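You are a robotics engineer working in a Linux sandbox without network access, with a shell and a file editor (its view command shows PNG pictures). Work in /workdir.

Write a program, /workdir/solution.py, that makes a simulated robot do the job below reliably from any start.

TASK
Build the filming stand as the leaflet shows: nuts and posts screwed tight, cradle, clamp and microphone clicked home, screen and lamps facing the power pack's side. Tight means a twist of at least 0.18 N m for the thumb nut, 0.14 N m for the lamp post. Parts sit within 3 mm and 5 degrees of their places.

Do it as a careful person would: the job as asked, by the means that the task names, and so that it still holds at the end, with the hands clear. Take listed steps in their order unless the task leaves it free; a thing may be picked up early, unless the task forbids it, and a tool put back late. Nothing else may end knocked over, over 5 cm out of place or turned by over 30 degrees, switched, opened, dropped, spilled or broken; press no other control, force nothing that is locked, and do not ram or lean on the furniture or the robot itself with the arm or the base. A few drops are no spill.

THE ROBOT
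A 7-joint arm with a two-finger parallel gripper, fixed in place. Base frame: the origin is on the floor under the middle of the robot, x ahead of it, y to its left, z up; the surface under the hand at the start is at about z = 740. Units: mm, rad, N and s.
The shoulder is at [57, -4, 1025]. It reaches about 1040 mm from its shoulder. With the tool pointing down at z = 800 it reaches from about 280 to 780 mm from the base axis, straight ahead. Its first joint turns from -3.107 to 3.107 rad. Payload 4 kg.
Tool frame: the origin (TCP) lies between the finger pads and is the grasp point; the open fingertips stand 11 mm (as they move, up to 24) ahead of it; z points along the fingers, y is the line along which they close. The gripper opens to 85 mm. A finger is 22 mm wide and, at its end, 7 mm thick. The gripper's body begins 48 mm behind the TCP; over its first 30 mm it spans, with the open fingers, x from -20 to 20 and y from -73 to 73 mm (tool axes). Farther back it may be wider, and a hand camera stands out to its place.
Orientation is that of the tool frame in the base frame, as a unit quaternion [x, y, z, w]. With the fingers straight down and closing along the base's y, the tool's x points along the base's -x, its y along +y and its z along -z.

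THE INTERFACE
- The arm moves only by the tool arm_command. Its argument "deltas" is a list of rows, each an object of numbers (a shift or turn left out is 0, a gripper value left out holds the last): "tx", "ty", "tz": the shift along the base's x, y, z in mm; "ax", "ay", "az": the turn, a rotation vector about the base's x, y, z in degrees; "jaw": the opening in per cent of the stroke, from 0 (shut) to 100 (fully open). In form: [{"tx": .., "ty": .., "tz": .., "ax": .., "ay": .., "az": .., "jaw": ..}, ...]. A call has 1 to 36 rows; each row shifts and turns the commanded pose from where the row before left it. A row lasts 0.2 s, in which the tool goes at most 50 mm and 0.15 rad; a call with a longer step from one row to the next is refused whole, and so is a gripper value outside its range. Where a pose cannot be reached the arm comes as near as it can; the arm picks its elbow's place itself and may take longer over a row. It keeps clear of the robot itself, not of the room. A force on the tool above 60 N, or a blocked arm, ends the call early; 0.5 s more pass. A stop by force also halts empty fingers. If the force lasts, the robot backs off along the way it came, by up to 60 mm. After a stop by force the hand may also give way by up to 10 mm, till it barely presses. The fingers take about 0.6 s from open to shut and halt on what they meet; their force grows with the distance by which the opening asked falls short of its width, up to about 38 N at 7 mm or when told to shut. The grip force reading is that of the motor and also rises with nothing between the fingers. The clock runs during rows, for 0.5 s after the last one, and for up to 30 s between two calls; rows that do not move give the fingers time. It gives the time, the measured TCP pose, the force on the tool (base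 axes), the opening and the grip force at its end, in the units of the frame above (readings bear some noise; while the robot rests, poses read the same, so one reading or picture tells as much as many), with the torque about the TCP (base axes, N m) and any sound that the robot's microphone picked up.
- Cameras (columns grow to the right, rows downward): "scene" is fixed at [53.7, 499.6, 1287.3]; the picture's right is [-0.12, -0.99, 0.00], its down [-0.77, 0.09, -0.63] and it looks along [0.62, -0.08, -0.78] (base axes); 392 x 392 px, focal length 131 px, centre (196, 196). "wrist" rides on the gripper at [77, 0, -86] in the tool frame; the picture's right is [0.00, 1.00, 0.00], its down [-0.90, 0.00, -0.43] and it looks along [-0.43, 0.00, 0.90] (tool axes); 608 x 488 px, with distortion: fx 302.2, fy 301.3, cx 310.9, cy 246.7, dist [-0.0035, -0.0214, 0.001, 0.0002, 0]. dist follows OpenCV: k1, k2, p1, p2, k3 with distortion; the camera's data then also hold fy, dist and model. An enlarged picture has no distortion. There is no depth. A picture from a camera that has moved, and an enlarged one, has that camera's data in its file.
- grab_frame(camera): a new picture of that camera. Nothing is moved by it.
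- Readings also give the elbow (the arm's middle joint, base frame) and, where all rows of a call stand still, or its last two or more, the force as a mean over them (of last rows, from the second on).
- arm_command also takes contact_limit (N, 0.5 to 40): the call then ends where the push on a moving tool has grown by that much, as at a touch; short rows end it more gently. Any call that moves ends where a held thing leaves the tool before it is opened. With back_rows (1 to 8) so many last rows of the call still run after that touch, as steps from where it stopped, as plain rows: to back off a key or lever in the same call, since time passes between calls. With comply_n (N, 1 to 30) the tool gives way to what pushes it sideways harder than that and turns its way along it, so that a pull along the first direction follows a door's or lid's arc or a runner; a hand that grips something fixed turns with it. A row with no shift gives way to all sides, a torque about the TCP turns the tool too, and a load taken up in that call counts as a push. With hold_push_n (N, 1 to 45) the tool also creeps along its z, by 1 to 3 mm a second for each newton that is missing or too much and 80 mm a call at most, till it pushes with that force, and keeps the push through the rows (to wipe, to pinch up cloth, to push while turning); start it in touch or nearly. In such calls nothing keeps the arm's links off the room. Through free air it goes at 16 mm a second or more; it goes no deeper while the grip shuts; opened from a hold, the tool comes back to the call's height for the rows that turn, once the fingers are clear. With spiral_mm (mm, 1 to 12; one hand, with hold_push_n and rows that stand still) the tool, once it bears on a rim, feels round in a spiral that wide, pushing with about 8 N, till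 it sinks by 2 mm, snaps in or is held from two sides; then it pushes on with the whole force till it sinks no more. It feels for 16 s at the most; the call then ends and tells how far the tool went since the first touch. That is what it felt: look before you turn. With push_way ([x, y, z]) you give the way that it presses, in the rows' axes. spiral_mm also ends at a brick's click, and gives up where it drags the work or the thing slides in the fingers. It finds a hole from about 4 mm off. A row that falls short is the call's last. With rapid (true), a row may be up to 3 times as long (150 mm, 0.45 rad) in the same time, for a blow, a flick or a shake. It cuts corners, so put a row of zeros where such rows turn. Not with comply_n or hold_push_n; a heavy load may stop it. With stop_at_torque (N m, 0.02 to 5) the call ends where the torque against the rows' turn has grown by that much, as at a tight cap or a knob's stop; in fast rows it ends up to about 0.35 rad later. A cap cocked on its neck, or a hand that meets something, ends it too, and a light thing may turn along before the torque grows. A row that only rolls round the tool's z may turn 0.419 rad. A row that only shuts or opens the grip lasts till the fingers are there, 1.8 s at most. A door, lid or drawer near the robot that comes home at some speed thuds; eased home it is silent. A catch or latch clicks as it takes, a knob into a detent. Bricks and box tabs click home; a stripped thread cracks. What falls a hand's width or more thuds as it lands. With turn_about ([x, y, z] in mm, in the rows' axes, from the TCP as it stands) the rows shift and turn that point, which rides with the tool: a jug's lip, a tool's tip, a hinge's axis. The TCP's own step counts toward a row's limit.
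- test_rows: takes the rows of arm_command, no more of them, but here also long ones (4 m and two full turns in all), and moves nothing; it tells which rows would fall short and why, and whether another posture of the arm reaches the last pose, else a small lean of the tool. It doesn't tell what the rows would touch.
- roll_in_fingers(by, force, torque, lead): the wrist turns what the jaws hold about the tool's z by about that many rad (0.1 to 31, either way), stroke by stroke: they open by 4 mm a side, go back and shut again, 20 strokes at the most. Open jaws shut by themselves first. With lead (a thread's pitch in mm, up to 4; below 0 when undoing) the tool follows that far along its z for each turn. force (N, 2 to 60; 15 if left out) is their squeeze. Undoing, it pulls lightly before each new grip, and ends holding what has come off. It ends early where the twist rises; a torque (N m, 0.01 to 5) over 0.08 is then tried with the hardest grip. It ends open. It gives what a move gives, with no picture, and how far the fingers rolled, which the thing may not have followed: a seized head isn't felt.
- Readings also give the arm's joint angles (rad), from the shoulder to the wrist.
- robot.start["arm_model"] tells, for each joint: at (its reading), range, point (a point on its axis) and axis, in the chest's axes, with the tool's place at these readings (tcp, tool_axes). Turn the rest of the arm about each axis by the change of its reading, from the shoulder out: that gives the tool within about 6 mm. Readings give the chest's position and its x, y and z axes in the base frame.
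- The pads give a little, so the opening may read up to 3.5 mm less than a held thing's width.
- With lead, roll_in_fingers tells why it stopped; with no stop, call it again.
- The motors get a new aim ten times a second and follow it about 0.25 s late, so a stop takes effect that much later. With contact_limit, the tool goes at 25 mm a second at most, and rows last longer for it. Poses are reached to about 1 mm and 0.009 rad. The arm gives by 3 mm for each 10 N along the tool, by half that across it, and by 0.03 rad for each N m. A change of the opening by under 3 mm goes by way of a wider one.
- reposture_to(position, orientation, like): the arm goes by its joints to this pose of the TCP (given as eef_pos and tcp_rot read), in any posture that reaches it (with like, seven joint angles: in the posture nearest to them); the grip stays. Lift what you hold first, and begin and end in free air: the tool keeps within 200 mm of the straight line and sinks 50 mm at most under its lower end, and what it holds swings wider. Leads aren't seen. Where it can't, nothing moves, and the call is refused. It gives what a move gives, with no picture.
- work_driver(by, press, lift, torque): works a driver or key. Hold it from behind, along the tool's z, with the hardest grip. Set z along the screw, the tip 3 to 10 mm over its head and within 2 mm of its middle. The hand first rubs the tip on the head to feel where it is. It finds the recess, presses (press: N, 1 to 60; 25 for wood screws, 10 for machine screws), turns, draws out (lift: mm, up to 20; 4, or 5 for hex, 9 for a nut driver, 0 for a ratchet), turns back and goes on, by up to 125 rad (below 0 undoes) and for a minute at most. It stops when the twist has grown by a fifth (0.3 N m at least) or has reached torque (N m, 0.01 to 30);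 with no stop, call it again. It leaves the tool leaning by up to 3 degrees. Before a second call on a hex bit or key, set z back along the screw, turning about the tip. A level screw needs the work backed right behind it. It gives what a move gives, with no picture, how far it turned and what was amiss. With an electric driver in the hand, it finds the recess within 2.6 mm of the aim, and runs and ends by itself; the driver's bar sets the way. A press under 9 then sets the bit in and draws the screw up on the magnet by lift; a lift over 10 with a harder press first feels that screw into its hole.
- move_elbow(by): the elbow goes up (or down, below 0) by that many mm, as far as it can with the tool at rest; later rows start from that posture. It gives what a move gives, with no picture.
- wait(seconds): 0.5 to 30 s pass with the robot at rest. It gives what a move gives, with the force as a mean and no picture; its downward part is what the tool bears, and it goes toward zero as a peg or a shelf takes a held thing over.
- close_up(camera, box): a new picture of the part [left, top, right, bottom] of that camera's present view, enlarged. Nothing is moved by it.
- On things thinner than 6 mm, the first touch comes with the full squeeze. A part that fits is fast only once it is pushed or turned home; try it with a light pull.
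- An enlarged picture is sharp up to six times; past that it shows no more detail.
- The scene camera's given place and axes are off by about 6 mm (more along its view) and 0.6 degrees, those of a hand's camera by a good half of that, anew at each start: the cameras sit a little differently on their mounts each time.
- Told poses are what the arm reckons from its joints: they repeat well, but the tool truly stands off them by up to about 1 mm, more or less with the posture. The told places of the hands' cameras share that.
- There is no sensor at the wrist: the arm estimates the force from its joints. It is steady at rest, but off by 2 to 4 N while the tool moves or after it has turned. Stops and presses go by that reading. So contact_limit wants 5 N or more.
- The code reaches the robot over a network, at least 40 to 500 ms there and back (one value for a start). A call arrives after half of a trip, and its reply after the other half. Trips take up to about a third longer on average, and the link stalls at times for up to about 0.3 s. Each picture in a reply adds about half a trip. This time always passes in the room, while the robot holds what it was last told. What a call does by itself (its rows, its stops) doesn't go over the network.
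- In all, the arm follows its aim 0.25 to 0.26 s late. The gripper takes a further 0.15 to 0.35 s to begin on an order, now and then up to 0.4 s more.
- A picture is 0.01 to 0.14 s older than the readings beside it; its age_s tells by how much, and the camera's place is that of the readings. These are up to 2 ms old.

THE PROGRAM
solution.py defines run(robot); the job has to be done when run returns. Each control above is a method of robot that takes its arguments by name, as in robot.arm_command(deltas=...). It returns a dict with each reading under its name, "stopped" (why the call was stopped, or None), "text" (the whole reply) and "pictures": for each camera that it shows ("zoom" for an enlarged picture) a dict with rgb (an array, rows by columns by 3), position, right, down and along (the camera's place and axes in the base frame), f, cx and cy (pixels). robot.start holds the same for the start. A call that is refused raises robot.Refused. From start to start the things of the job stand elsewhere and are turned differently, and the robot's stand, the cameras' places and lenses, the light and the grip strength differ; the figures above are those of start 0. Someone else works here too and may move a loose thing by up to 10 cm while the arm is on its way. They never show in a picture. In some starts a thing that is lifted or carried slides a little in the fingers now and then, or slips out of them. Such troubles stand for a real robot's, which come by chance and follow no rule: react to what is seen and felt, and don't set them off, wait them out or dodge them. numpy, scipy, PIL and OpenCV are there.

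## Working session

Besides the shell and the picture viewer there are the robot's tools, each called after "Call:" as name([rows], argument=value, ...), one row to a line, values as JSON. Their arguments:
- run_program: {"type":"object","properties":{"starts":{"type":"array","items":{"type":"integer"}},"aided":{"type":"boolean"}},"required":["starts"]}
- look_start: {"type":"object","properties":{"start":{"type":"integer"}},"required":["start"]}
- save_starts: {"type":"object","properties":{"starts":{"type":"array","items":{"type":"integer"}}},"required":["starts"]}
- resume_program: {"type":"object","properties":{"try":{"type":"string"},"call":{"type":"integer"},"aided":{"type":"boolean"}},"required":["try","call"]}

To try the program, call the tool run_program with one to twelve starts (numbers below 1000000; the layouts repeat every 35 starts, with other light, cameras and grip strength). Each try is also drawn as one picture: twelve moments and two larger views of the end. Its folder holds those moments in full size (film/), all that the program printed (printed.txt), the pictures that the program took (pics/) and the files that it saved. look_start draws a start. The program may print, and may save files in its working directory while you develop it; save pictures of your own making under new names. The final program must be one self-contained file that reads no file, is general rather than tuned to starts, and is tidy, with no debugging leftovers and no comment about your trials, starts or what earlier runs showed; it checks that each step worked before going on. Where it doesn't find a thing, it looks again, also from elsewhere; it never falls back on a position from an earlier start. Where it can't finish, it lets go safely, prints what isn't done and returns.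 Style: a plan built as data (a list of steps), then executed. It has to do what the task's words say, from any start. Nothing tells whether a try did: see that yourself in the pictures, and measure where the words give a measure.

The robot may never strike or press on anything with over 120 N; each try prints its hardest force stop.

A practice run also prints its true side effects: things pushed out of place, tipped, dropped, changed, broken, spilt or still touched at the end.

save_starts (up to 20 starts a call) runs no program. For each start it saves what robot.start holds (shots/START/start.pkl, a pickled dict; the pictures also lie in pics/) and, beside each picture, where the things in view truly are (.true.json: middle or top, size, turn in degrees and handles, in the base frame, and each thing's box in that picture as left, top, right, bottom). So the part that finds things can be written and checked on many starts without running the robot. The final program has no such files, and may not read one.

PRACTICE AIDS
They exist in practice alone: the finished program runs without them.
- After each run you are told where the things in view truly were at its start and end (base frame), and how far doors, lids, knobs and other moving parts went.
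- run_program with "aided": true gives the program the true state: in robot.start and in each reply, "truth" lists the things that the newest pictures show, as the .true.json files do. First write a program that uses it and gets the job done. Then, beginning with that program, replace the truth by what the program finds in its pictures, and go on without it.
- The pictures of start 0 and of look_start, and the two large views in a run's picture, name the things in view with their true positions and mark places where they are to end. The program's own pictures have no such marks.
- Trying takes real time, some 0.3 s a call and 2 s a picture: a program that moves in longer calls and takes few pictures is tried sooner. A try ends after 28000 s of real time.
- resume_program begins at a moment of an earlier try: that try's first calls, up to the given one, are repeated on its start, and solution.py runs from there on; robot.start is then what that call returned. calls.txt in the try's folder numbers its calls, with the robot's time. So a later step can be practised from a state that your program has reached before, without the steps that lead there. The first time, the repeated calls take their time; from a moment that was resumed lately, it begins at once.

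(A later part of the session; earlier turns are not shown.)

```bash
cd /workdir && cat src/d_arm.py src/e_scene.py
```

```text
# ---------------------------------------------------------------- the arm

SHOULDER = np.array([60.0, 0.0, 1025.0])
UPPER_ARM, FOREARM, HAND_LENGTH = 421.0, 314.5, 310.0
FULL_OPENING = 85.2
FELL_SHORT = "it fell short"


class Trouble(Exception):
    """Something did not go as meant."""


class Impasse(Trouble):
    """A trouble that trying again won't mend."""


def bearing(point):
    return heading(point - SHOULDER)


def pointing_down(yaw):
    """The tool's orientation with the fingers straight down and the camera looking toward this heading."""
    return turn(z=yaw) @ turn(y=180)


def polar(pose, roll_near=-180.0):
    """A tool pose as bearing, distance, height, roll and two leans, all as the shoulder has them."""
    local = turn(z=-bearing(pose[:3, 3])) @ shift(*-SHOULDER) @ pose
    lean = rotation_vector(turn_onto(-UP, local[:3, 2]))
    roll = heading(-(turn(*-lean) @ local)[:3, 0])
    return np.array([bearing(pose[:3, 3]), local[0, 3], local[2, 3], roll_near + wrapped(roll - roll_near), *lean[:2]])


def from_polar(values):
    around, out, height, roll, sideways, forward = values
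    return shift(*SHOULDER) @ turn(z=around) @ shift(out, 0, height) @ turn(sideways, forward) @ pointing_down(roll)


def wrist_of(pose):
    return carry(pose, [0, 0, -HAND_LENGTH]) - SHOULDER


def reachable(pose, stretch=727.0):
    wrist, (roll, sideways) = wrist_of(pose), polar(pose)[3:5]
    span = length(wrist)
    if not (258 < span < stretch and length(wrist[:2]) > 120 and abs(roll + 180) + 0.7 * abs(sideways) < 165):
        return False
    bend = (span ** 2 + FOREARM ** 2 - UPPER_ARM ** 2) / (2 * span * FOREARM)
    dip = np.arcsin(wrist[2] / span) - np.arccos(min(bend, 1))
    forearm = np.r_[wrist[:2] / length(wrist[:2]) * np.cos(dip), np.sin(dip)]
    return angle_between(forearm, pose[:3, 2]) < 112


def drawn_in(pose, stretch=727.0):
    """The pose, shifted toward the shoulder as far as the arm's length wants."""
    wrist = wrist_of(pose)
    excess = max(0.0, 1 - np.sqrt(max(stretch ** 2 - wrist[2] ** 2, 1.0)) / length(wrist[:2]))
    return shift(*-excess * wrist[:2]) @ pose


def pointing_at(point, distance, roll):
    """A tool pose that points at the point from this far, as upright as the arm's reach allows."""
    for lean in sorted(range(-55, 31, 5), key=abs):
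        pose = shift(*point) @ turn(z=bearing(point)) @ turn(y=lean) @ pointing_down(roll) @ shift(z=-distance)
        if reachable(pose, 715):
            return pose
    return None


def straight(start, goal, step):
    """Poses from start (not among them) to goal, at most step mm apart."""
    change = difference(goal, start)
    count = int(max(length(change[:3]) / step, length(change[3:]) / min(8.0, step))) + 1
    return [shift(*(start[:3, 3] + change[:3] * i / count)) @ turn(*(change[3:] * i / count)) @ shift(*-start[:3, 3]) @ start
            for i in range(1, count + 1)]


class Arm:
    """The robot, moved by tool poses."""

    def __init__(self, robot):
        self.robot = robot
        self.mount = Mount()
        self.lens = robot.start["pictures"]["wrist"]
        self.reply = robot.start
        self.offset = camera_pose(self.lens) @ inverse(CAMERA_IN_TOOL)[:, 3] - [*robot.start["eef_pos"], 1]
        self.pose = self.measured()
        self.heard = ""

    @property
    def opening(self):
        return self.reply["gripper_width"]

    def measured(self):
        pose = shift(*(self.reply["eef_pos"] + self.offset[:3]))
        pose[:3, :3] = Rotation.from_quat(self.reply["tcp_rot"]).as_matrix()
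        return pose

    def ask(self, control, **arguments):
        try:
            return getattr(self.robot, control)(**arguments)
        except self.robot.Refused as refusal:
            raise Trouble(f"the robot refused: {refusal}") from refusal

    def call(self, control, **arguments):
        self.reply = self.ask(control, **arguments)
        self.pose = self.measured()
        self.heard += self.reply["text"]
        return self.reply

    def pause(self):
        self.call("wait", seconds=0.5)

    def is_at(self, pose):
        miss = difference(self.measured(), pose)
        return length(miss[:3]) < 6 and length(miss[3:]) < 3

    def follow(self, poses, opening=None, opening_row=0, **options):
        """Leads the tool through the poses, one a row. Tells why it stopped short, if it did."""
        for first in range(0, len(poses), 36):
            chunk = poses[first:first + 36]
            rows = [dict(zip(("tx", "ty", "tz", "ax", "ay", "az"), difference(pose, before).round(4).tolist()))
                    for before, pose in zip([self.pose, *chunk], chunk)]
            if opening is not None and not first:
                rows[opening_row]["jaw"] = float(np.clip(100 * opening / FULL_OPENING, 0, 100))
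            if self.call("arm_command", deltas=rows, **options)["stopped"]:
                return self.reply["stopped"]
            if "hold_push_n" not in options:
                if not self.is_at(chunk[-1]):
                    self.pause()
                if not self.is_at(chunk[-1]):
                    return FELL_SHORT
                self.pose = chunk[-1]
        return None

    def move(self, goal, step=20.0, **options):
        return self.follow(straight(self.pose, goal, step), **options)

    def stay(self, rows=1, **options):
        return self.follow([self.pose] * rows, **options)

    def ease(self, goal, force=9.0):
        """Goes gently to the goal and tells whether it got there; a first stop may be just a push letting up."""
        return any(not self.move(goal, 5, contact_limit=force) for _ in range(2))

    def skim(self, depth, spare=0.0):
        """Feels for the table within depth below the fingertips, and stays a hair and spare above it."""
        self.move(shift(z=-depth) @ self.pose, 1, contact_limit=5)
        self.move(shift(z=spare + 0.5) @ self.pose)

    def roll(self, angle, advance, **options):
        """Turns the tool about its own axis while it advances along it."""
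        shares = np.linspace(0, 1, int(abs(angle) / 23) + 2)[1:]
        return self.follow([self.pose @ turn(z=angle * s) @ shift(z=advance * s) for s in shares], **options)

    def unfold(self):
        """Brings an arm that is bent over backward into the usual posture, with its first joint toward the tool."""
        joints, around = self.reply["joint angles"], bearing(self.pose[:3, 3])
        if min(joints[1::2]) < 0 and abs(wrapped(np.degrees(joints[0]) + around)) > 60 or min(joints[3::2]) < 0:
            pose = shift(*self.pose[:3, 3]) @ shift(z=60) @ pointing_down(around - 90)
            self.call("reposture_to", position=pose[:3, 3].tolist(),
                      orientation=Rotation.from_matrix(pose[:3, :3]).as_quat().tolist(),
                      like=[float(-np.radians(around)), 0.3, 0, 1.4, 0, 1.4, 1.6])

    def swing(self, start, goal):
        """Poses on a bow about the shoulder from start (not among them) to goal."""
        first, last = polar(start, np.degrees(self.reply["joint angles"][6]) - 180), polar(goal)
        count = 1
        while True:
            poses = [drawn_in(from_polar(values)) for values in np.linspace(first, last, count + 1)]
            steps = np.array([difference(b, a) for a, b in zip(poses, poses[1:])])
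            excess = max(np.linalg.norm(steps[:, :3], axis=1).max() / 44, np.linalg.norm(steps[:, 3:], axis=1).max() / 7.8)
            if excess <= 1:
                return poses[1:]
            count = int(count * excess) + 1

    def picture(self, points=None, margin=6.0):
        """A view of these points and margin mm around them; with none, of all that is ahead of the fingers."""
        size = np.array(self.lens["rgb"].shape[1::-1])
        frame = size * [[0.15, 0], [0.87, 0.72]]
        if points is not None:
            local = carry(inverse(self.pose @ CAMERA_IN_TOOL @ self.mount.pose), points)
            scale = self.lens["f"] / np.maximum(local[:, 2:], 30)
            pixels = local[:, :2] * scale + [self.lens["cx"], self.lens["cy"]]
            low, high = np.clip([(pixels - margin * scale).min(axis=0), (pixels + margin * scale).max(axis=0)], 0, size)
            half = size * max(((high - low) / size).max(), 0.2) / 2
            middle = np.clip((low + high) / 2, half, size - half)
            frame = np.array([middle - half, middle + half])
        reply = self.ask("close_up", camera="wrist", box=frame.round().astype(int).ravel().tolist())
        view = View(reply["pictures"]["zoom"], self.mount, self.opening)
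        log("   picture: pose off by", difference(view.tool, self.pose))  #dev
        self.pose = view.tool
        self.offset[:3] += 0.2 * (view.tool[:3, 3] - self.reply["eef_pos"] - self.offset[:3])
        return view


# ---------------------------------------------------------------- what is known of the table

PRESENT, PLAIN = 0.4, 0.55  # shares of a matching outline: from where a thing may be there, and where it plainly is


@dataclass(eq=False)
class Thing:
    """holder: what it sits in or on; upset: it may lie at any slant; bad_grasps: tool poses that failed on it."""
    kind: Kind
    pose: np.ndarray
    holder: object = None
    fitted: bool = False
    upset: bool = False
    bad_grasps: list = field(default_factory=list)

    @property
    def on_stand(self):
        return self.holder is not None and self.holder.fitted

    @property
    def body(self):
        return self.kind.shape, self.pose

    @property
    def middle(self):
        return carry(self.pose, self.kind.shape.middle)

    @property
    def corners(self):
        return carry(self.pose, self.kind.shape.corners)


def levelled(thing):
    """The thing's pose without a tilt that is too slight to be believed."""
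    pose, middle = thing.pose, shift(*thing.middle)
    return middle @ turn_onto(pose[:3, 2], UP) @ inverse(middle) @ pose if angle_between(pose[:3, 2], UP) < 2.5 else pose


def gap(bodies, others, enough=25.0):
    """The least distance between two sets of bodies, (shape, pose) each; enough, if it is more."""
    for shape, pose in bodies:
        for other, other_pose in others:
            between = inverse(pose) @ other_pose
            if length(carry(between, other.middle) - shape.middle) - shape.radius - other.radius < enough:
                for one, points in ((shape, carry(between, other.skin)), (other, carry(inverse(between), shape.skin))):
                    near = points[np.maximum(one.low - points, points - one.high).max(axis=1) < enough]
                    enough = min(enough, one.distance(near).min(initial=enough))
    return enough


def is_clear(bodies, others, margin=0.3):
    return all(gap([body], [other], margin) >= margin for other in others for body in bodies)


def passes(bodies, way, others):
    """Whether the bodies can be shifted through these offsets and keep 2 mm, or the gap they have, from the others."""
    stops = np.vstack([np.linspace(a, b, int(length(b - a) / 10) + 2)[1:] for a, b in zip([0 * UP, *way], way)])
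    swept = [(shape, shift(*stop) @ pose) for stop in stops for shape, pose in bodies]
    return all(is_clear(swept, [other], gap(bodies, [other], 2.4) - 0.5) for other in others)


def lowest(bodies):
    return min(carry(pose, shape.corners)[:, 2].min() for shape, pose in bodies)


def hand(pose, *openings):
    fingers = [(FINGER, pose @ finger) for opening in openings for finger in finger_poses(min(opening, FULL_OPENING))]
    return fingers + [(PALM, pose)]


class Scene:
    """level is the table's height, front the heading of the foot's long side; former holds the last poses of lost things."""

    def __init__(self):
        self.level = 740.0
        self.front = 0.0
        self.ground = None
        self.things = []
        self.former = {kind: [] for kind in KINDS.values()}

    def named(self, name):
        return [thing for thing in self.things if thing.kind.name == name]

    def loose(self, name=None):
        """The parts that are still to be fitted."""
        return [part for part in self.things if part.kind.grips and not part.fitted and name in (None, part.kind.name)]

    def lacks(self, name):
        return len(self.named(name)) < KINDS[name].count

    def bodies(self, *apart):
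        return [thing.body for thing in self.things if thing not in apart]

    def riders(self, thing):
        """All that sits in or on the thing."""
        return [each for rider in self.things if rider.holder is thing for each in (rider, *self.riders(rider))]

    def place(self, thing, pose):
        for rider in self.riders(thing):
            rider.pose = pose @ inverse(thing.pose) @ rider.pose
        thing.pose = pose

    def forget(self, thing):
        """Drops the thing and its riders from what is known, and tells them."""
        gone = [thing, *self.riders(thing)]
        self.things = [other for other in self.things if other not in gone]
        for each in gone:
            self.former[each.kind] = [each.pose]
        return gone

    def screens(self, body, views, *apart):
        """The bodies that may stand between this one and the camera."""
        shape, pose = body
        sights = np.vstack([np.linspace(carry(pose, shape.middle), view.pose[:3, 3], 20) for view in views])
        return [(other, at) for other, at in self.bodies(*apart)
                if other.distance(carry(inverse(at), sights)).min() < shape.radius + 5]

    def whole(self, thing):
        """The thing's shape together with all that sits on it."""
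        riders = [rider for rider in self.riders(thing) if not rider.upset]
        solids = [solid.moved(inverse(thing.pose) @ rider.pose) for rider in riders for solid in rider.kind.shape.solids]
        return Shape(thing.kind.shape.solids + solids, 2.5) if riders else thing.kind.shape

    def match(self, thing, views):
        """The share of the thing's outline that lies on edges in the views, and the share of it that they show."""
        screens = self.screens(thing.body, views, thing)
        matches, shares = np.transpose([edge_match(*thing.body, view, screens) for view in views])
        return np.average(matches, weights=shares + 1e-6), shares.mean()

    def measure(self, thing, views, reach, least=PRESENT, **freedom):
        """Corrects the pose of a thing and its riders by the views, unless it matches them by under least."""
        shape, before = self.whole(thing), thing.pose
        if not thing.kind.period and abs(before[2, 2]) > 0.9:
            freedom["spin"] = 0
        screens = self.screens((shape, before), views, thing, *self.riders(thing))
        self.place(thing, settle(shape, before, views, reach, screens, **freedom))
        match, share = self.match(thing, views)
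        log("   measure", thing.kind.name, len(views), difference(thing.pose, before), match, self.match(thing, views[-1:]), snap(views[-1], (shape, thing.pose), screens))  #dev
        if match < least or share < 0.12:
            self.place(thing, before)
        return match

    def is_gone(self, thing, views):
        """Whether the views show the thing's place without it."""
        match, share = self.match(thing, views)
        return (share > 0.3 and match < PLAIN and self.measure(thing, views, 1.5, PLAIN) < PLAIN
                and self.measure(thing, views, 4, PLAIN) < PRESENT)

    def tell_front(self, thing, views):
        """Turns the thing's pose round if the views show its marks on the other side."""
        screens = self.screens(thing.body, views, thing)
        poses = [settle(thing.kind.shape, thing.pose @ turn(z=angle), views, 2, screens) for angle in (0, 180)]
        log("   front", thing.kind.name, [round(likeness(thing.kind.shape, pose, views, screens), 2) for pose in poses], brief(poses[0]))  #dev
        thing.pose = max(poses, key=lambda pose: likeness(thing.kind.shape, pose, views, screens))

    def review(self, views, middle, radius):
        """Checks the loose parts near middle against the views; forgets those that are gone, and tells them."""
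        gone = []
        for part in self.loose():
            if part in self.things and not part.upset and length(part.middle - middle) < radius:
                block_gone = part.holder and not part.on_stand and self.is_gone(part.holder, views)
                if self.is_gone(part, views):
                    gone += self.forget(part.holder if block_gone else part)
        return [thing for thing in gone if thing.kind.grips]

    def sightings(self, shape, stance, period, views, middle, radius):
        """Poses, with their scores, in which the views show the shape within radius of middle."""
        found = []
        for view in views:
            for pose in candidates(shape, stance, period, view, middle, radius, 3):
                pose = settle(shape, pose, [view], search_step(shape))
                known = any(length(pose[:3, 3] - other[:3, 3]) < 2 and (period < 360 or pose[:3, 0] @ other[:3, 0] > 0)
                            for _, other in found)
                if not known and likeness(shape, pose, [view]) > 0.3:
                    showing = [v for v in views if v is view or v.shows(pose[None, :3, 3])[0]]
                    pose = settle(shape, pose, showing, 2.0)
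                    found.append((likeness(shape, pose, showing, self.screens((shape, pose), showing)), pose))
        return found

    def scan(self, groups, views, middle, radius):
        """Looks for those of the groups that are missing, and notes what it finds."""
        found = [(score, pose, group) for group in groups if self.lacks(group.lowest) for score, pose in self.sightings(
            group.shape, shift(z=self.level), group.period, views, middle, radius)]
        for score, pose, group in sorted(found, key=lambda item: -item[0]):
            things = [Thing(KINDS[name], pose @ at) for name, at in group.unseen + group.members]
            if score > 0.42 and self.lacks(group.lowest) and gap([(group.shape, pose)], self.bodies(), 0) > -2:
                log("   found", group.members[0][0], score, brief(pose))  #dev
                self.things.append(things[0])
                for thing in sorted(things[1:], key=lambda t: -likeness(*t.body, views, [things[0].body])):
                    if self.lacks(thing.kind.name):
                        thing.holder = things[0]
                        self.things.append(thing)
                if group.lowest == "cradle block" and self.lacks("cradle"):
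                    self.scan_cradle(things[0], views)

    def scan_cradle(self, block, views):
        """Notes the cradle, whose pins stand in or on its block."""
        found = [sighting for height in (0, -CRADLE.low[2]) for sighting in self.sightings(
            CRADLE, shift(z=self.level + CRADLE_BLOCK.high[2] + height), 180, views, block.middle, 70)
            if gap([(CRADLE, sighting[1])], self.bodies(block), 0) > -3]
        score, pose = max(found, key=lambda item: item[0], default=(0, None))
        log("   scan for cradle", [(round(s, 2), brief(p)) for s, p in sorted(found, key=lambda i: -i[0])[:4]])  #dev
        if score > 0.38:
            self.things.append(Thing(KINDS["cradle"], pose, block))

    def search(self, kind, views, middle, radius, guesses=()):
        """Where, at any slant, the views may show a missing part: pairs of evidence and thing, the likeliest first."""
        shape, sieve = kind.shape, Sieve(kind, views, middle, self.bodies())
        spread, centre = (4, 4, 4, 9, 9, 9 if kind.period else 0), shift(*shape.middle)
        tried, found = [], []

        def weigh(pose, *reaches):
            screens = self.screens((shape, pose), views)
            for reach in reaches:
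                pose = fit(shape, pose, views, spread, reach, screens, pose @ centre)
            part = Thing(kind, pose, upset=True)
            depth, nearest = min(((gap([part.body], [thing.body], 0), thing) for thing in self.things), key=lambda item: item[0])
            if depth < -2 and pose[2, 2] > 0.97 and (nearest.fitted or not nearest.kind.grips):
                depth, part.holder = 0, nearest
            if not any(kind.is_near(pose, twin.pose, 8) for twin in self.named(kind.name)):
                sunk = -min(depth, lowest([part.body]) - self.level)
                expected = any(kind.is_near(pose, other, 6) and kind.alike(pose, other, 12) for other in self.former[kind])
                found.append((sieve.evidence(pose, screens) + pose[2, 2] / 80 + expected / 16 - max(sunk - 3, 0) / 40, part))
                found.sort(key=lambda item: -item[0])

        def refine(pose):
            known = any(kind.is_near(pose, other, 1.5 * sieve.step) and kind.alike(pose, other, 12) for other in tried)
            if not known and self.inland(carry(pose, shape.middle)) > -kind.leash:
                tried.append(pose)
                weigh(pose, 1.6 * sieve.step + 1, 2)

        def turns_of_best(*angles):
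            return [part.pose @ centre @ turn(*angle * axis) @ inverse(centre)
                    for _, part in found[:1] for angle in angles for axis in np.eye(3)]

        rough = [sieve.ranged(*glimpse, view, self.level)
                 for view in views for glimpse in sieve.glimpses(view, middle, radius)]
        for pose in [*guesses, *[pose for _, pose in sorted(rough, key=lambda item: -item[0])]]:
            if len(tried) < 22 + radius / 10 and sum(kind.is_near(pose, other, radius / 10) for other in tried) < 9:
                refine(pose)
        for _ in range(2):
            for pose in turns_of_best(0, 180, 90, -90):
                refine(pose)
        for pose in turns_of_best(180):
            weigh(pose)
        return found

    def pin_down(self, part, views):
        """Finds an upset part's pose anew in close views; tells whether it is there, and drops it if not."""
        pile = [part, *self.riders(part)]
        for thing in self.things:
            if not (thing.holder or thing.upset) and gap([thing.body], [part.body], 40) < 40:
                self.measure(thing, views, 2, PLAIN)
        self.things = [thing for thing in self.things if thing not in pile]
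        for evidence, found in self.search(part.kind, views, part.middle, 25, [part.pose])[:1]:
            log("   pinned", part.kind.name, evidence, brief(found.pose), found.holder and found.holder.kind.name, snap(views[-1], found.body))  #dev
            if evidence > 0.12 and self.match(found, views)[0] > 0.48:
                self.things += pile
                self.place(part, levelled(found))
                part.holder = found.holder
                for rider in pile[1:]:
                    if self.match(rider, views)[0] < PRESENT:
                        self.forget(rider)
        return part in self.things

    def note_ground(self):
        """Notes the stretch of table that the known things stand on."""
        self.ground = ConvexHull(np.vstack([thing.corners[:, :2] for thing in self.things if thing.kind.name != "leaflet"]))

    def inland(self, points):
        """How far within that stretch the points are."""
        return -(points[..., :2] @ self.ground.equations[:, :2].T + self.ground.equations[:, 2]).max(axis=-1)

    def rests(self, part, poses):
        """Those of the poses in which the part finds room on the table, each shifted to its handiest place there."""
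        ground, shape = self.ground, part.kind.shape
        places = np.stack(np.meshgrid(*map(np.arange, ground.min_bound, ground.max_bound, (8, 8)), [self.level]), axis=-1)[:, :, 0]
        taken = self.bodies(part, *self.riders(part)) + [(BAR_ROOM, foot.pose) for foot in self.named("foot")]
        room = np.min([other.distance(carry(inverse(at), places.reshape(-1, 3) + height * UP))
                       for other, at in taken for height in (5, 60)], axis=0).reshape(places.shape[:2])
        room = np.minimum(room, 2 * self.inland(places) - 20)
        out = np.linalg.norm((places - SHOULDER)[..., :2], axis=-1)
        effort = np.maximum(np.abs(out - 560) - 90, 0) / 2 + np.linalg.norm(places - part.middle, axis=-1) / 30
        found, half = [], int(shape.radius / 8) + 1
        for pose in poses:
            pose = shift(*-carry(pose, shape.middle)[:2], -lowest([(shape, pose)])) @ pose
            outline = cv2.convexHull((carry(pose, shape.corners)[:, :2] / 8 + half).round().astype(np.int32))
            margin = cv2.erode(room, cv2.fillConvexPoly(np.zeros((2 * half + 1,) * 2, np.uint8), outline, 1))
            roomy = margin > 10
            if roomy.any():
                found.append(shift(*places[roomy][(np.minimum(margin, 55) - effort)[roomy].argmax()]) @ pose)
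        return found
```

```bash
cd /workdir && sed -n 1,420p src/f_builder.py
```

```text
# ---------------------------------------------------------------- grasps

STANDOFF = 42.0
HEADROOM = 160 * UP
ASIDES = [0 * UP] + [span * turn(z=angle)[:3, 0] for span in (15, 40, 75) for angle in range(0, 360, 45)]
ALL_LEANS = range(-70, 71, 5)


@dataclass
class Grasp:
    """hold is the tool's pose in the part's frame; the hand comes from standoff behind it and leaves by way_out.

    The part goes from the pose origin to the pose goal; with a direct grasp that is its seat.
    """
    grip: Grip
    hold: np.ndarray
    opening: float
    standoff: float
    way_out: list
    origin: np.ndarray
    goal: np.ndarray
    direct: bool


def suited(goals, hold):
    """Those of the goals at which the hand, holding the part so, comes from above."""
    tools = goals @ hold
    return goals[(tools[:, 2, 2] < -0.4) & (np.abs(tools[:, 2, 1]) < 0.35)]


def grasp_poses(part, grips, leans, floor, goals):
    """Tool poses at which the fingers close on the part, each with its cost and its grip, the cheapest first."""
    options = []
    for grip in grips:
        for closing in np.array(grip.ways) @ part.pose[:3, :3].T:
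            level = pointing_down(heading(closing) - 90)
            upright = shift(*carry(part.pose, grip.point)) @ turn_onto(level[:3, 1], closing) @ level
            awkward = grip.cost + abs(polar(upright)[3] + 180) / 60 + 100 * abs(closing[2])
            for lean in leans if abs(closing[2]) < 0.75 else ():
                leaned = upright @ turn(y=lean)
                ends = suited(goals, inverse(part.pose) @ leaned) @ inverse(part.pose) @ leaned
                tried = sum(np.abs(np.diag(inverse(bad) @ leaned)).min() > 0.93 for bad in part.bad_grasps)
                slant = max(abs(lean), np.degrees(np.arccos(min(-ends[:, 2, 2].min(initial=0), 1))) - 10)
                options += [(awkward + 40 * tried + slant + 6 * abs(cant) + 2 * (grip.depth - depth), grip, leaned, cant, depth)
                            for cant in ((0, -4, 4, -8, 8) if len(leans) > 1 else (0,))
                            for depth in (grip.depth, grip.depth / 2, 0.5, -2.5) if len(ends)
                            if depth * np.cos(np.radians(lean)) + PAD.high[0] * np.sin(np.radians(abs(lean))) > 1.5]
    for cost, grip, leaned, cant, depth in sorted(options, key=lambda option: option[0]):
        pose = leaned @ turn(x=cant) @ shift(z=depth - fingertip(grip.width))
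        rise = max(0.0, floor + min(2.0, 0.6 * (leaned[2, 3] - floor) - 1.1) - lowest(hand(pose, grip.width)))
        pose = shift(z=rise) @ pose
        aside, _, ahead = carry(inverse(pose), leaned[:3, 3])
        if abs(aside) < PAD.high[0] + 1 and ahead < fingertip(grip.width) + 3 and reachable(pose):
            yield cost, grip, pose


def squared(hold, grip):
    """The hold, once the pads have drawn the part into their middle and laid it flat against themselves."""
    closing = max(grip.ways, key=lambda way: way @ hold[:3, 1])
    hold = shift(*grip.point) @ turn_onto(hold[:3, 1], closing) @ inverse(shift(*grip.point)) @ hold
    return hold @ shift(y=carry(inverse(hold), grip.point)[1])


def access(pose, opening, others):
    """From how far behind the pose the hand, this far open, can come along its fingers; None if from nowhere."""
    bodies = hand(pose, opening)
    for standoff in (STANDOFF, 2 * STANDOFF) if is_clear(bodies, others) else ():
        back = -standoff * pose[:3, 2]
        if reachable(shift(*back) @ pose, 760) and passes(bodies, [back, back + HEADROOM], others):
            return standoff
    return None


def choose_goal(scene, hold, grip, goals, others):
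    """The handiest of the goals at which a part in this hold can be put down and let go, or None."""
    def awkwardness(end):
        return 300 * abs(end[2, 1]) + abs(wrapped(heading(end[:3, 1]) + 80 - bearing(end[:3, 3])))

    for goal in sorted(suited(goals, hold), key=lambda goal: awkwardness(goal @ hold)):
        end = goal @ hold
        shut = hand(end, grip.width)
        if (lowest(shut) > scene.level - 1.5 and reachable(end) and reachable(shift(z=70) @ end, 760) and is_clear(shut, others)
                and access(end, grip.width + 10, others) == STANDOFF and passes(shut, [HEADROOM], others)):
            return goal
    return None


def choose_grasp(scene, part, goals, leans, rise, direct):
    """The best grasp that is free both where the part is and at one of the goals, or None.

    The part has to go up by rise before it can go aside, out from under what overhangs it.
    """
    pile = [part, *scene.riders(part)]
    own = [thing.body for thing in pile]
    all_others, others = (sorted(scene.bodies(*pile, apart), key=lambda body: gap(own, [body], 60)) for apart in (None, part.holder))
    ways = [[up * UP, up * UP + aside, HEADROOM + aside] for aside in ASIDES for up in {rise, max(rise, 8)}]
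    ways = [way for way in ways if passes(own, way, others)]
    grips = [grip for grip in part.kind.grips if ways and (grip.cost < MAKESHIFT or not direct)]
    floor = lowest(own) if not part.holder and scene.level < lowest(own) < scene.level + 3 else scene.level
    best, least = None, np.inf
    for cost, grip, pose in grasp_poses(part, grips, leans, floor, np.array(goals)):
        if cost >= least:
            break
        hold = inverse(part.pose) @ pose
        if not (is_clear(hand(pose, grip.width), all_others) and is_clear(hand(pose, grip.width + 7), others)
                and is_clear(hand(part.pose @ squared(hold, grip), grip.width + 5), own, 1.5)):
            continue
        tightness, spare = min((2 * (12 - gap(hand(pose, grip.width + spare), others, 12)) + (20 - spare) / 2, spare)
                               for spare in (7, 20))
        opening = min(grip.width + spare, FULL_OPENING)
        goal = choose_goal(scene, squared(hold, grip), grip, np.array(goals), all_others) if cost + tightness < least else None
        standoff = None if goal is None else access(pose, opening, others)
        for up, aside, away in ways if standoff else ():
            total = cost + tightness + length(aside - up) / 2
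            if (total < least and reachable(shift(*aside[:2], 20) @ pose, 729)
                    and passes(hand(pose, grip.width), [up, aside, away], others)):
                way_out = [up, aside, aside + 18 * UP] if length(aside - up) else [(rise + 18) * UP]
                best, least = Grasp(grip, hold, opening, standoff, way_out, part.pose, goal, direct), total
    if len(leans) != len(ALL_LEANS[::3]): log("  grasp cost", least, best and (best.grip.point, best.grip.width, best.opening, polar(part.pose @ best.hold), best.way_out[-1], direct))  #dev
    return best


def fitting_grasp(scene, part, seats, rise):
    """The best grasp that takes the part straight to one of its seats, or None."""
    if not part.kind.can_stand:
        return choose_grasp(scene, part, seats, ALL_LEANS, rise, True)
    if part.pose[2, 2] > (0.999 if part.kind.threaded else 0.98):
        return choose_grasp(scene, part, seats, [0] if part.kind.threaded else ALL_LEANS[4:-4], rise, True)
    return None


def choose_regrasp(scene, part, seats, rise):
    """A grasp to set the part down in a free place, so that the fewest grasps lead on to its seats; or None."""
    kind = part.kind
    rests = scene.rests(part, [turn(z=scene.front + yaw) @ stance for stance in kind.stances for yaw in range(0, 360, 45)])
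    without = copy(scene)
    without.things = [thing for thing in scene.things if thing is not part]

    def is_ready(rest):
        return rest[2, 2] > 0.9 if kind.can_stand else not seats or fitting_grasp(without, Thing(kind, rest), seats, 0.5)

    goals = []
    for _ in range(3):
        good = [choose_grasp(without, Thing(kind, rest), goals, ALL_LEANS[::3], 0.5, False) if goals else is_ready(rest)
                for rest in rests]
        goals = [rest @ twin for rest, fits in zip(rests, good) if fits for twin in kind.twins]
        rests = [rest for rest, fits in zip(rests, good) if not fits]
        grasp = goals and choose_grasp(scene, part, goals, ALL_LEANS, rise, False)
        if grasp:
            return grasp
    return None


def shove_poses(part, way, floor):
    """Tool poses with the shut fingertips just behind the part, from which they would push it along this way."""
    across = np.cross(UP, way) * part.kind.shape.radius / 5
    for aside, lean, rise, side in product((0, 1, -1), (0, 20, -20, 40, -40), (0.5, 7, 13), (90, -90, 0, 180)):
        tips = pointing_down(heading(way) + side) @ turn(y=lean) @ shift(np.sign(lean) * PAD.high[0] / 2, 0, -fingertip(0))
        pose = shift(*(part.middle + aside * across)[:2], floor + rise - lowest(hand(tips, 0))) @ tips
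        if reachable(pose, 760) and floor + rise < part.middle[2] + 1:
            poses = (shift(*-back * way) @ pose for back in range(12, 200, 4))
            yield from islice((pose for pose in poses if is_clear(hand(pose, 0), [part.body], 3)), 1)


def choose_shove(scene, part):
    """The tool pose from which, and the offset by which, a part that can't be grasped is best pushed into the open."""
    others = sorted(scene.bodies(part), key=lambda body: gap([part.body], [body], 60))

    def moved(offsets):
        return [(part.kind.shape, shift(*offset) @ part.pose) for offset in offsets]

    def drawback(offset):
        room = min(gap(moved([offset, offset + 40 * UP]), others, 35), scene.inland(part.middle + offset) + 25)
        return max(length((part.middle + offset - SHOULDER)[:2]) - 650, 0) / 4 + abs(length(offset) - 70) / 15 - room

    offsets = [span * turn(z=angle)[:3, 0] for span in (30, 60, 95, 130) for angle in range(0, 360, 10)]
    offsets = [offset for offset in offsets if is_clear(moved(np.linspace(0, offset, 9)[1:] + 3 * UP), others, -1.5)]
    for offset in sorted(offsets, key=drawback) if not part.holder else ():
        for pose in shove_poses(part, offset / length(offset), max(lowest([part.body]), scene.level)):
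            if (reachable(pose) and reachable(shift(*offset) @ pose) and access(pose, 0, others) == STANDOFF
                    and passes(hand(pose, 0), [offset], others) and access(shift(*offset) @ pose, 0, others) == STANDOFF):
                return pose, offset
    raise Trouble(f"the {part.kind.name} can't be grasped where it is")


# ---------------------------------------------------------------- the work

PITCH = 1.25


@dataclass
class Step:
    """A part goes onto the thing named base, with its origin at seat in that thing's frame.

    depth: how far it goes in from the first touch; locked: a later part holds it down; tippy: its base sits loosely;
    thread: how much of the depth is screwed; twist: what makes it tight (N m).
    """
    name: str
    kind: str
    base: str
    seat: tuple
    depth: float
    click: bool = False
    locked: bool = False
    tippy: bool = False
    thread: float = 0.0
    twist: float = 0.0

    @property
    def fast(self):
        return self.click or self.thread > 0


class Builder:
    def __init__(self, robot, plan):
        self.plan = plan
        self.arm = Arm(robot)
        self.scene = Scene()
        self.built = {}
        self.held = None
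        self.grasp = None
        self.in_hand = None

    # ------------------------------------------------------------ getting about

    def load(self, pose, *openings):
        """The bodies that ride with the tool at this pose, with room for the part to slide."""
        part = [(self.held.kind.shape, shift(z=-sag) @ pose @ self.in_hand) for sag in (0, 10) if self.held]
        return hand(pose, self.arm.opening, *openings) + part

    def obstacles(self):
        return self.scene.bodies(*([self.held, *self.scene.riders(self.held)] if self.held else []))

    def route(self, goal, *openings):
        """Poses that lead up, and those that lead across and down to the goal, high enough to clear all that is known."""
        arm, others = self.arm, self.obstacles()
        for height in range(70, 400, 15):
            start, end = (drawn_in(shift(z=max(0.0, self.scene.level + height - lowest(self.load(pose)))) @ pose)
                          for pose in (arm.pose, goal))
            across = arm.swing(start, end)
            if all(gap(self.load(pose, *openings), others, 14) >= 14 for pose in [start, *across]):
                return straight(arm.pose, start, 25), across + straight(end, goal, 25)
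        raise Trouble("there is no free way")

    def travel(self, goal, opening=None):
        """Goes to the goal, and sets the fingers' opening once they are in free air."""
        for _ in range(2):
            up, onward = self.route(goal, opening or self.arm.opening)
            stopped = self.arm.follow(up + onward, opening, len(up) - 1)
            log("  travel", brief(goal), "rows", len(up), len(onward), stopped, state(self.arm) if stopped else "", brief(self.arm.pose) if stopped else "")  #dev
            self.feel_part()
            if stopped != FELL_SHORT or length(self.arm.reply["force"]) > 8:
                break
        if stopped:
            raise Trouble(f"the arm stopped on its way ({stopped})")

    def look_at(self, point, distance, roll=None):
        """A wide view of the point from above, with the tool rolled as nearly as it can be."""
        wish = polar(self.arm.pose)[3] if roll is None else wrapped(roll + 180) - 180
        for roll in sorted(range(-340, -19, 20), key=lambda r: abs(r - wish)):
            for farther in (0, 40, 80):
                pose = pointing_at(point, distance + farther, roll)
                if pose is not None and gap(self.load(pose, FULL_OPENING), self.obstacles()) >= 25:
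                    self.travel(pose, None if self.held else FULL_OPENING)
                    return self.arm.picture()
        raise Trouble("a place is out of sight")

    # ------------------------------------------------------------ finding things

    def work_places(self):
        """Points near the red cross bar, which shows from afar; the foot stands beside it."""
        arm, level = self.arm, self.scene.level
        under_hand = np.array([*arm.pose[:2, 3], level])
        strips = [strip for picture in arm.robot.start["pictures"].values()
                  for strip in red_strips(View(picture, Mount(), FULL_OPENING), level)[:1]]
        for strip in strips:
            yield strip - 110 * turn(z=bearing(strip))[:3, 0]
        for roll in (-30, -130, -230, -330):
            strips += red_strips(self.look_at(under_hand, 400, roll), level)[:1]
        for strip in (*strips[::-1], under_hand):
            for aside in (0, -50, 50):
                yield strip - 150 * turn(z=bearing(strip) + aside)[:3, 0]

    def find_foot(self):
        for place in self.work_places():
            if 280 < length((place - SHOULDER)[:2]) < 800:
                self.scene.scan([alone("foot")], [self.look_at(place, 310, -70)], place, 260)
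                for foot in self.scene.named("foot"):
                    if self.calibrate_on(foot):
                        self.built["foot"] = foot
                        foot.fitted = True
                        return
                    self.scene.forget(foot)
        raise Trouble("the foot is nowhere to be seen")

    def calibrate_on(self, foot):
        """Learns how the camera sits, from the finger pads and from the foot seen all round."""
        arm, views, sightings = self.arm, [], []
        for roll in (-80, -180, -280):
            views.append(self.look_at(foot.pose[:3, 3], 190, roll))
            if roll != -180:
                view = arm.picture(np.vstack([carry(pose, PAD.corners) for _, pose in views[-1].fingers]))
                links = [(LINKS, pose) for _, pose in view.fingers]
                sightings += [(PAD, pose, [view], (0.1, 0.1, 0.2, 0, 0, 0), links) for _, pose in view.fingers]
        trials = []
        for rise in (0, -7, 7, -14, 14):
            arm.mount.pose, pose = np.eye(4), shift(z=rise) @ foot.pose
            for reach, spread, pads in ((8, 0, []), (8, 0, []), (4, 3, sightings), (2, 3, sightings)):
                pose = calibrate(arm.mount, [(FOOT, pose, views, (8, 8, spread, 0, 0, 3), ()), *pads], reach)[0]
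            match = min(np.mean([edge_match(FOOT, pose, view)[0] for view in views]),
                        np.mean([Trace(view, PAD, at, 0.8, links).hits().mean() for _, at, (view,), _, links in sightings]))
            trials.append((match, arm.mount.pose, pose))
        match, arm.mount.pose, foot.pose = max(trials, key=lambda trial: trial[0])
        log("mount", difference(arm.mount.pose, np.eye(4)), "foot", brief(foot.pose), match, [round(float(t[0]), 2) for t in trials])  #dev
        if match < 0.5:
            arm.mount.pose = np.eye(4)
            return False
        self.scene.level, self.scene.front = foot.pose[2, 3], heading(foot.pose[:3, 0])
        return True

    def spots(self):
        """Points from above which all the table round the foot is seen."""
        return [carry(self.built["foot"].pose, [sign * x, y, 0])
                for sign, y in ((1, -110), (-1, 150)) for x in (-360, -120, 120, 360)]

    def survey(self):
        """Notes what stands on the table."""
        scene, foot, views = self.scene, self.built["foot"], []
        for spot in self.spots():
            with suppress(Trouble):
                views.append(self.look_at(spot, 300, -330))
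        support, pose = spot_leaflet(views, foot.pose)
        log("   found leaflet", support, brief(pose))  #dev
        if support > 550:
            scene.things.append(Thing(KINDS["leaflet"], pose))
        scene.scan(FIXTURES + SINGLES, views, foot.middle, 620)
        scene.note_ground()

    def seek(self, place):
        """Looks round the place for all that is missing."""
        scene, place = self.scene, np.array([*place[:2], self.scene.level + 20])
        views = [self.look_at(place, 270, roll) for roll in (-60, -180, -300)]
        gone = scene.review(views, place, 200)  #dev
        log("  seek", place, [t.kind.name for t in gone], [n for n in KINDS if scene.lacks(n)])  #dev
        scene.review(views, place, 200)
        scene.scan(FIXTURES, views, place, 200)
        for kind in KINDS.values():
            tried = []
            for height in (0, 60):
                if kind.grips and scene.lacks(kind.name):
                    for evidence, part in scene.search(kind, views, place + height * UP, 230, scene.former[kind]):
                        new = not any(kind.is_near(part.pose, pose, 25) for pose in tried)
                        if new and evidence > 0.1 + 0.03 * len(tried) and scene.lacks(kind.name):
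                            log("   glimpsed", kind.name, evidence, brief(part.pose))  #dev
                            tried.append(part.pose)
                            scene.things.append(part)
                            scene.pin_down(part, self.look_round(part))

    def find_stand(self):
        """Corrects the pose of the foot with all that is built on it."""
        foot = self.built["foot"]
        views = [self.look_at(foot.middle, 260, roll) for roll in (-120, -240)]
        if self.scene.measure(foot, views, 6, 0.5) < 0.5:
            found = Scene().sightings(FOOT, shift(z=self.scene.level), 360, views, foot.middle, 150)
            score, pose = max(found, key=lambda item: item[0], default=(0, None))
            if score > likeness(*foot.body, views) + 0.1:
                self.scene.place(foot, pose)
        return views

    def look_round(self, thing, distance=85):
        """Close views of a thing from its two broad sides; of an upset one from a third side too."""
        shape = thing.kind.shape
        longest = np.argmax((shape.high - shape.low) * np.linalg.norm(thing.pose[:2, :3], axis=0))
        across = heading(thing.pose[:3, longest]) + 90 - bearing(thing.middle)
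        if thing.upset:
            return [self.look_at(thing.middle, max(distance, 1.5 * shape.radius), across + side) for side in (-15, 90, 195)]
        return [self.look_at(thing.middle, distance, across + side) for side in (0, 180)]

    def study(self, part):
        """Measures a part from near by and checks its neighbours. Tells the views, or None if something had moved."""
        scene = self.scene
        views = [self.look_at(part.middle, 170)]
        match, share = scene.match(self.built["foot"], views)
        if share > 0.2 and match < 0.2:
            self.find_stand()
        gone = scene.review(views, part.middle, 140)
        if not gone and part.upset:
            views = self.look_round(part)
            return views if scene.pin_down(part, views) else self.seek(part.middle)
        if not gone and part.kind.two_faced:
            views += self.look_round(part)
            gone = scene.review(views[1:], part.middle, 1)
        if gone:
            log("  GONE", [thing.kind.name for thing in gone])  #dev
            return self.seek(gone[0].middle)
        if part.kind.two_faced and part.holder and not part.on_stand:
            scene.measure(part.holder, views, 3, PLAIN)
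        scene.measure(part, views, 1.5, rise=0.5 * (len(views) > 1), tilt=1.0 * (len(views) > 1))
        if part.kind.period == 360:
            scene.tell_front(part, views[1:])
        return views

    def find(self, kind, near):
        """The loose part of this kind that is nearest to these bodies, with the views in which it was measured."""
        scene = self.scene
        for _ in range(5):
            for place in [pose[:3, 3] for pose in scene.former[kind][1::-1]] + self.spots():
                if not scene.loose(kind.name):
                    with suppress(Trouble):
                        self.seek(place)
            if not scene.loose(kind.name):
                raise Impasse(f"no {kind.name} is to be seen")
            part = min(scene.loose(kind.name), key=lambda part: (
                not part.on_stand, len(part.bad_grasps), not part.upset, gap(near, [part.body], 100)))
            views = self.study(part)
            if views:
                return part, views
        raise Trouble(f"the {kind.name} does not stay put")
```

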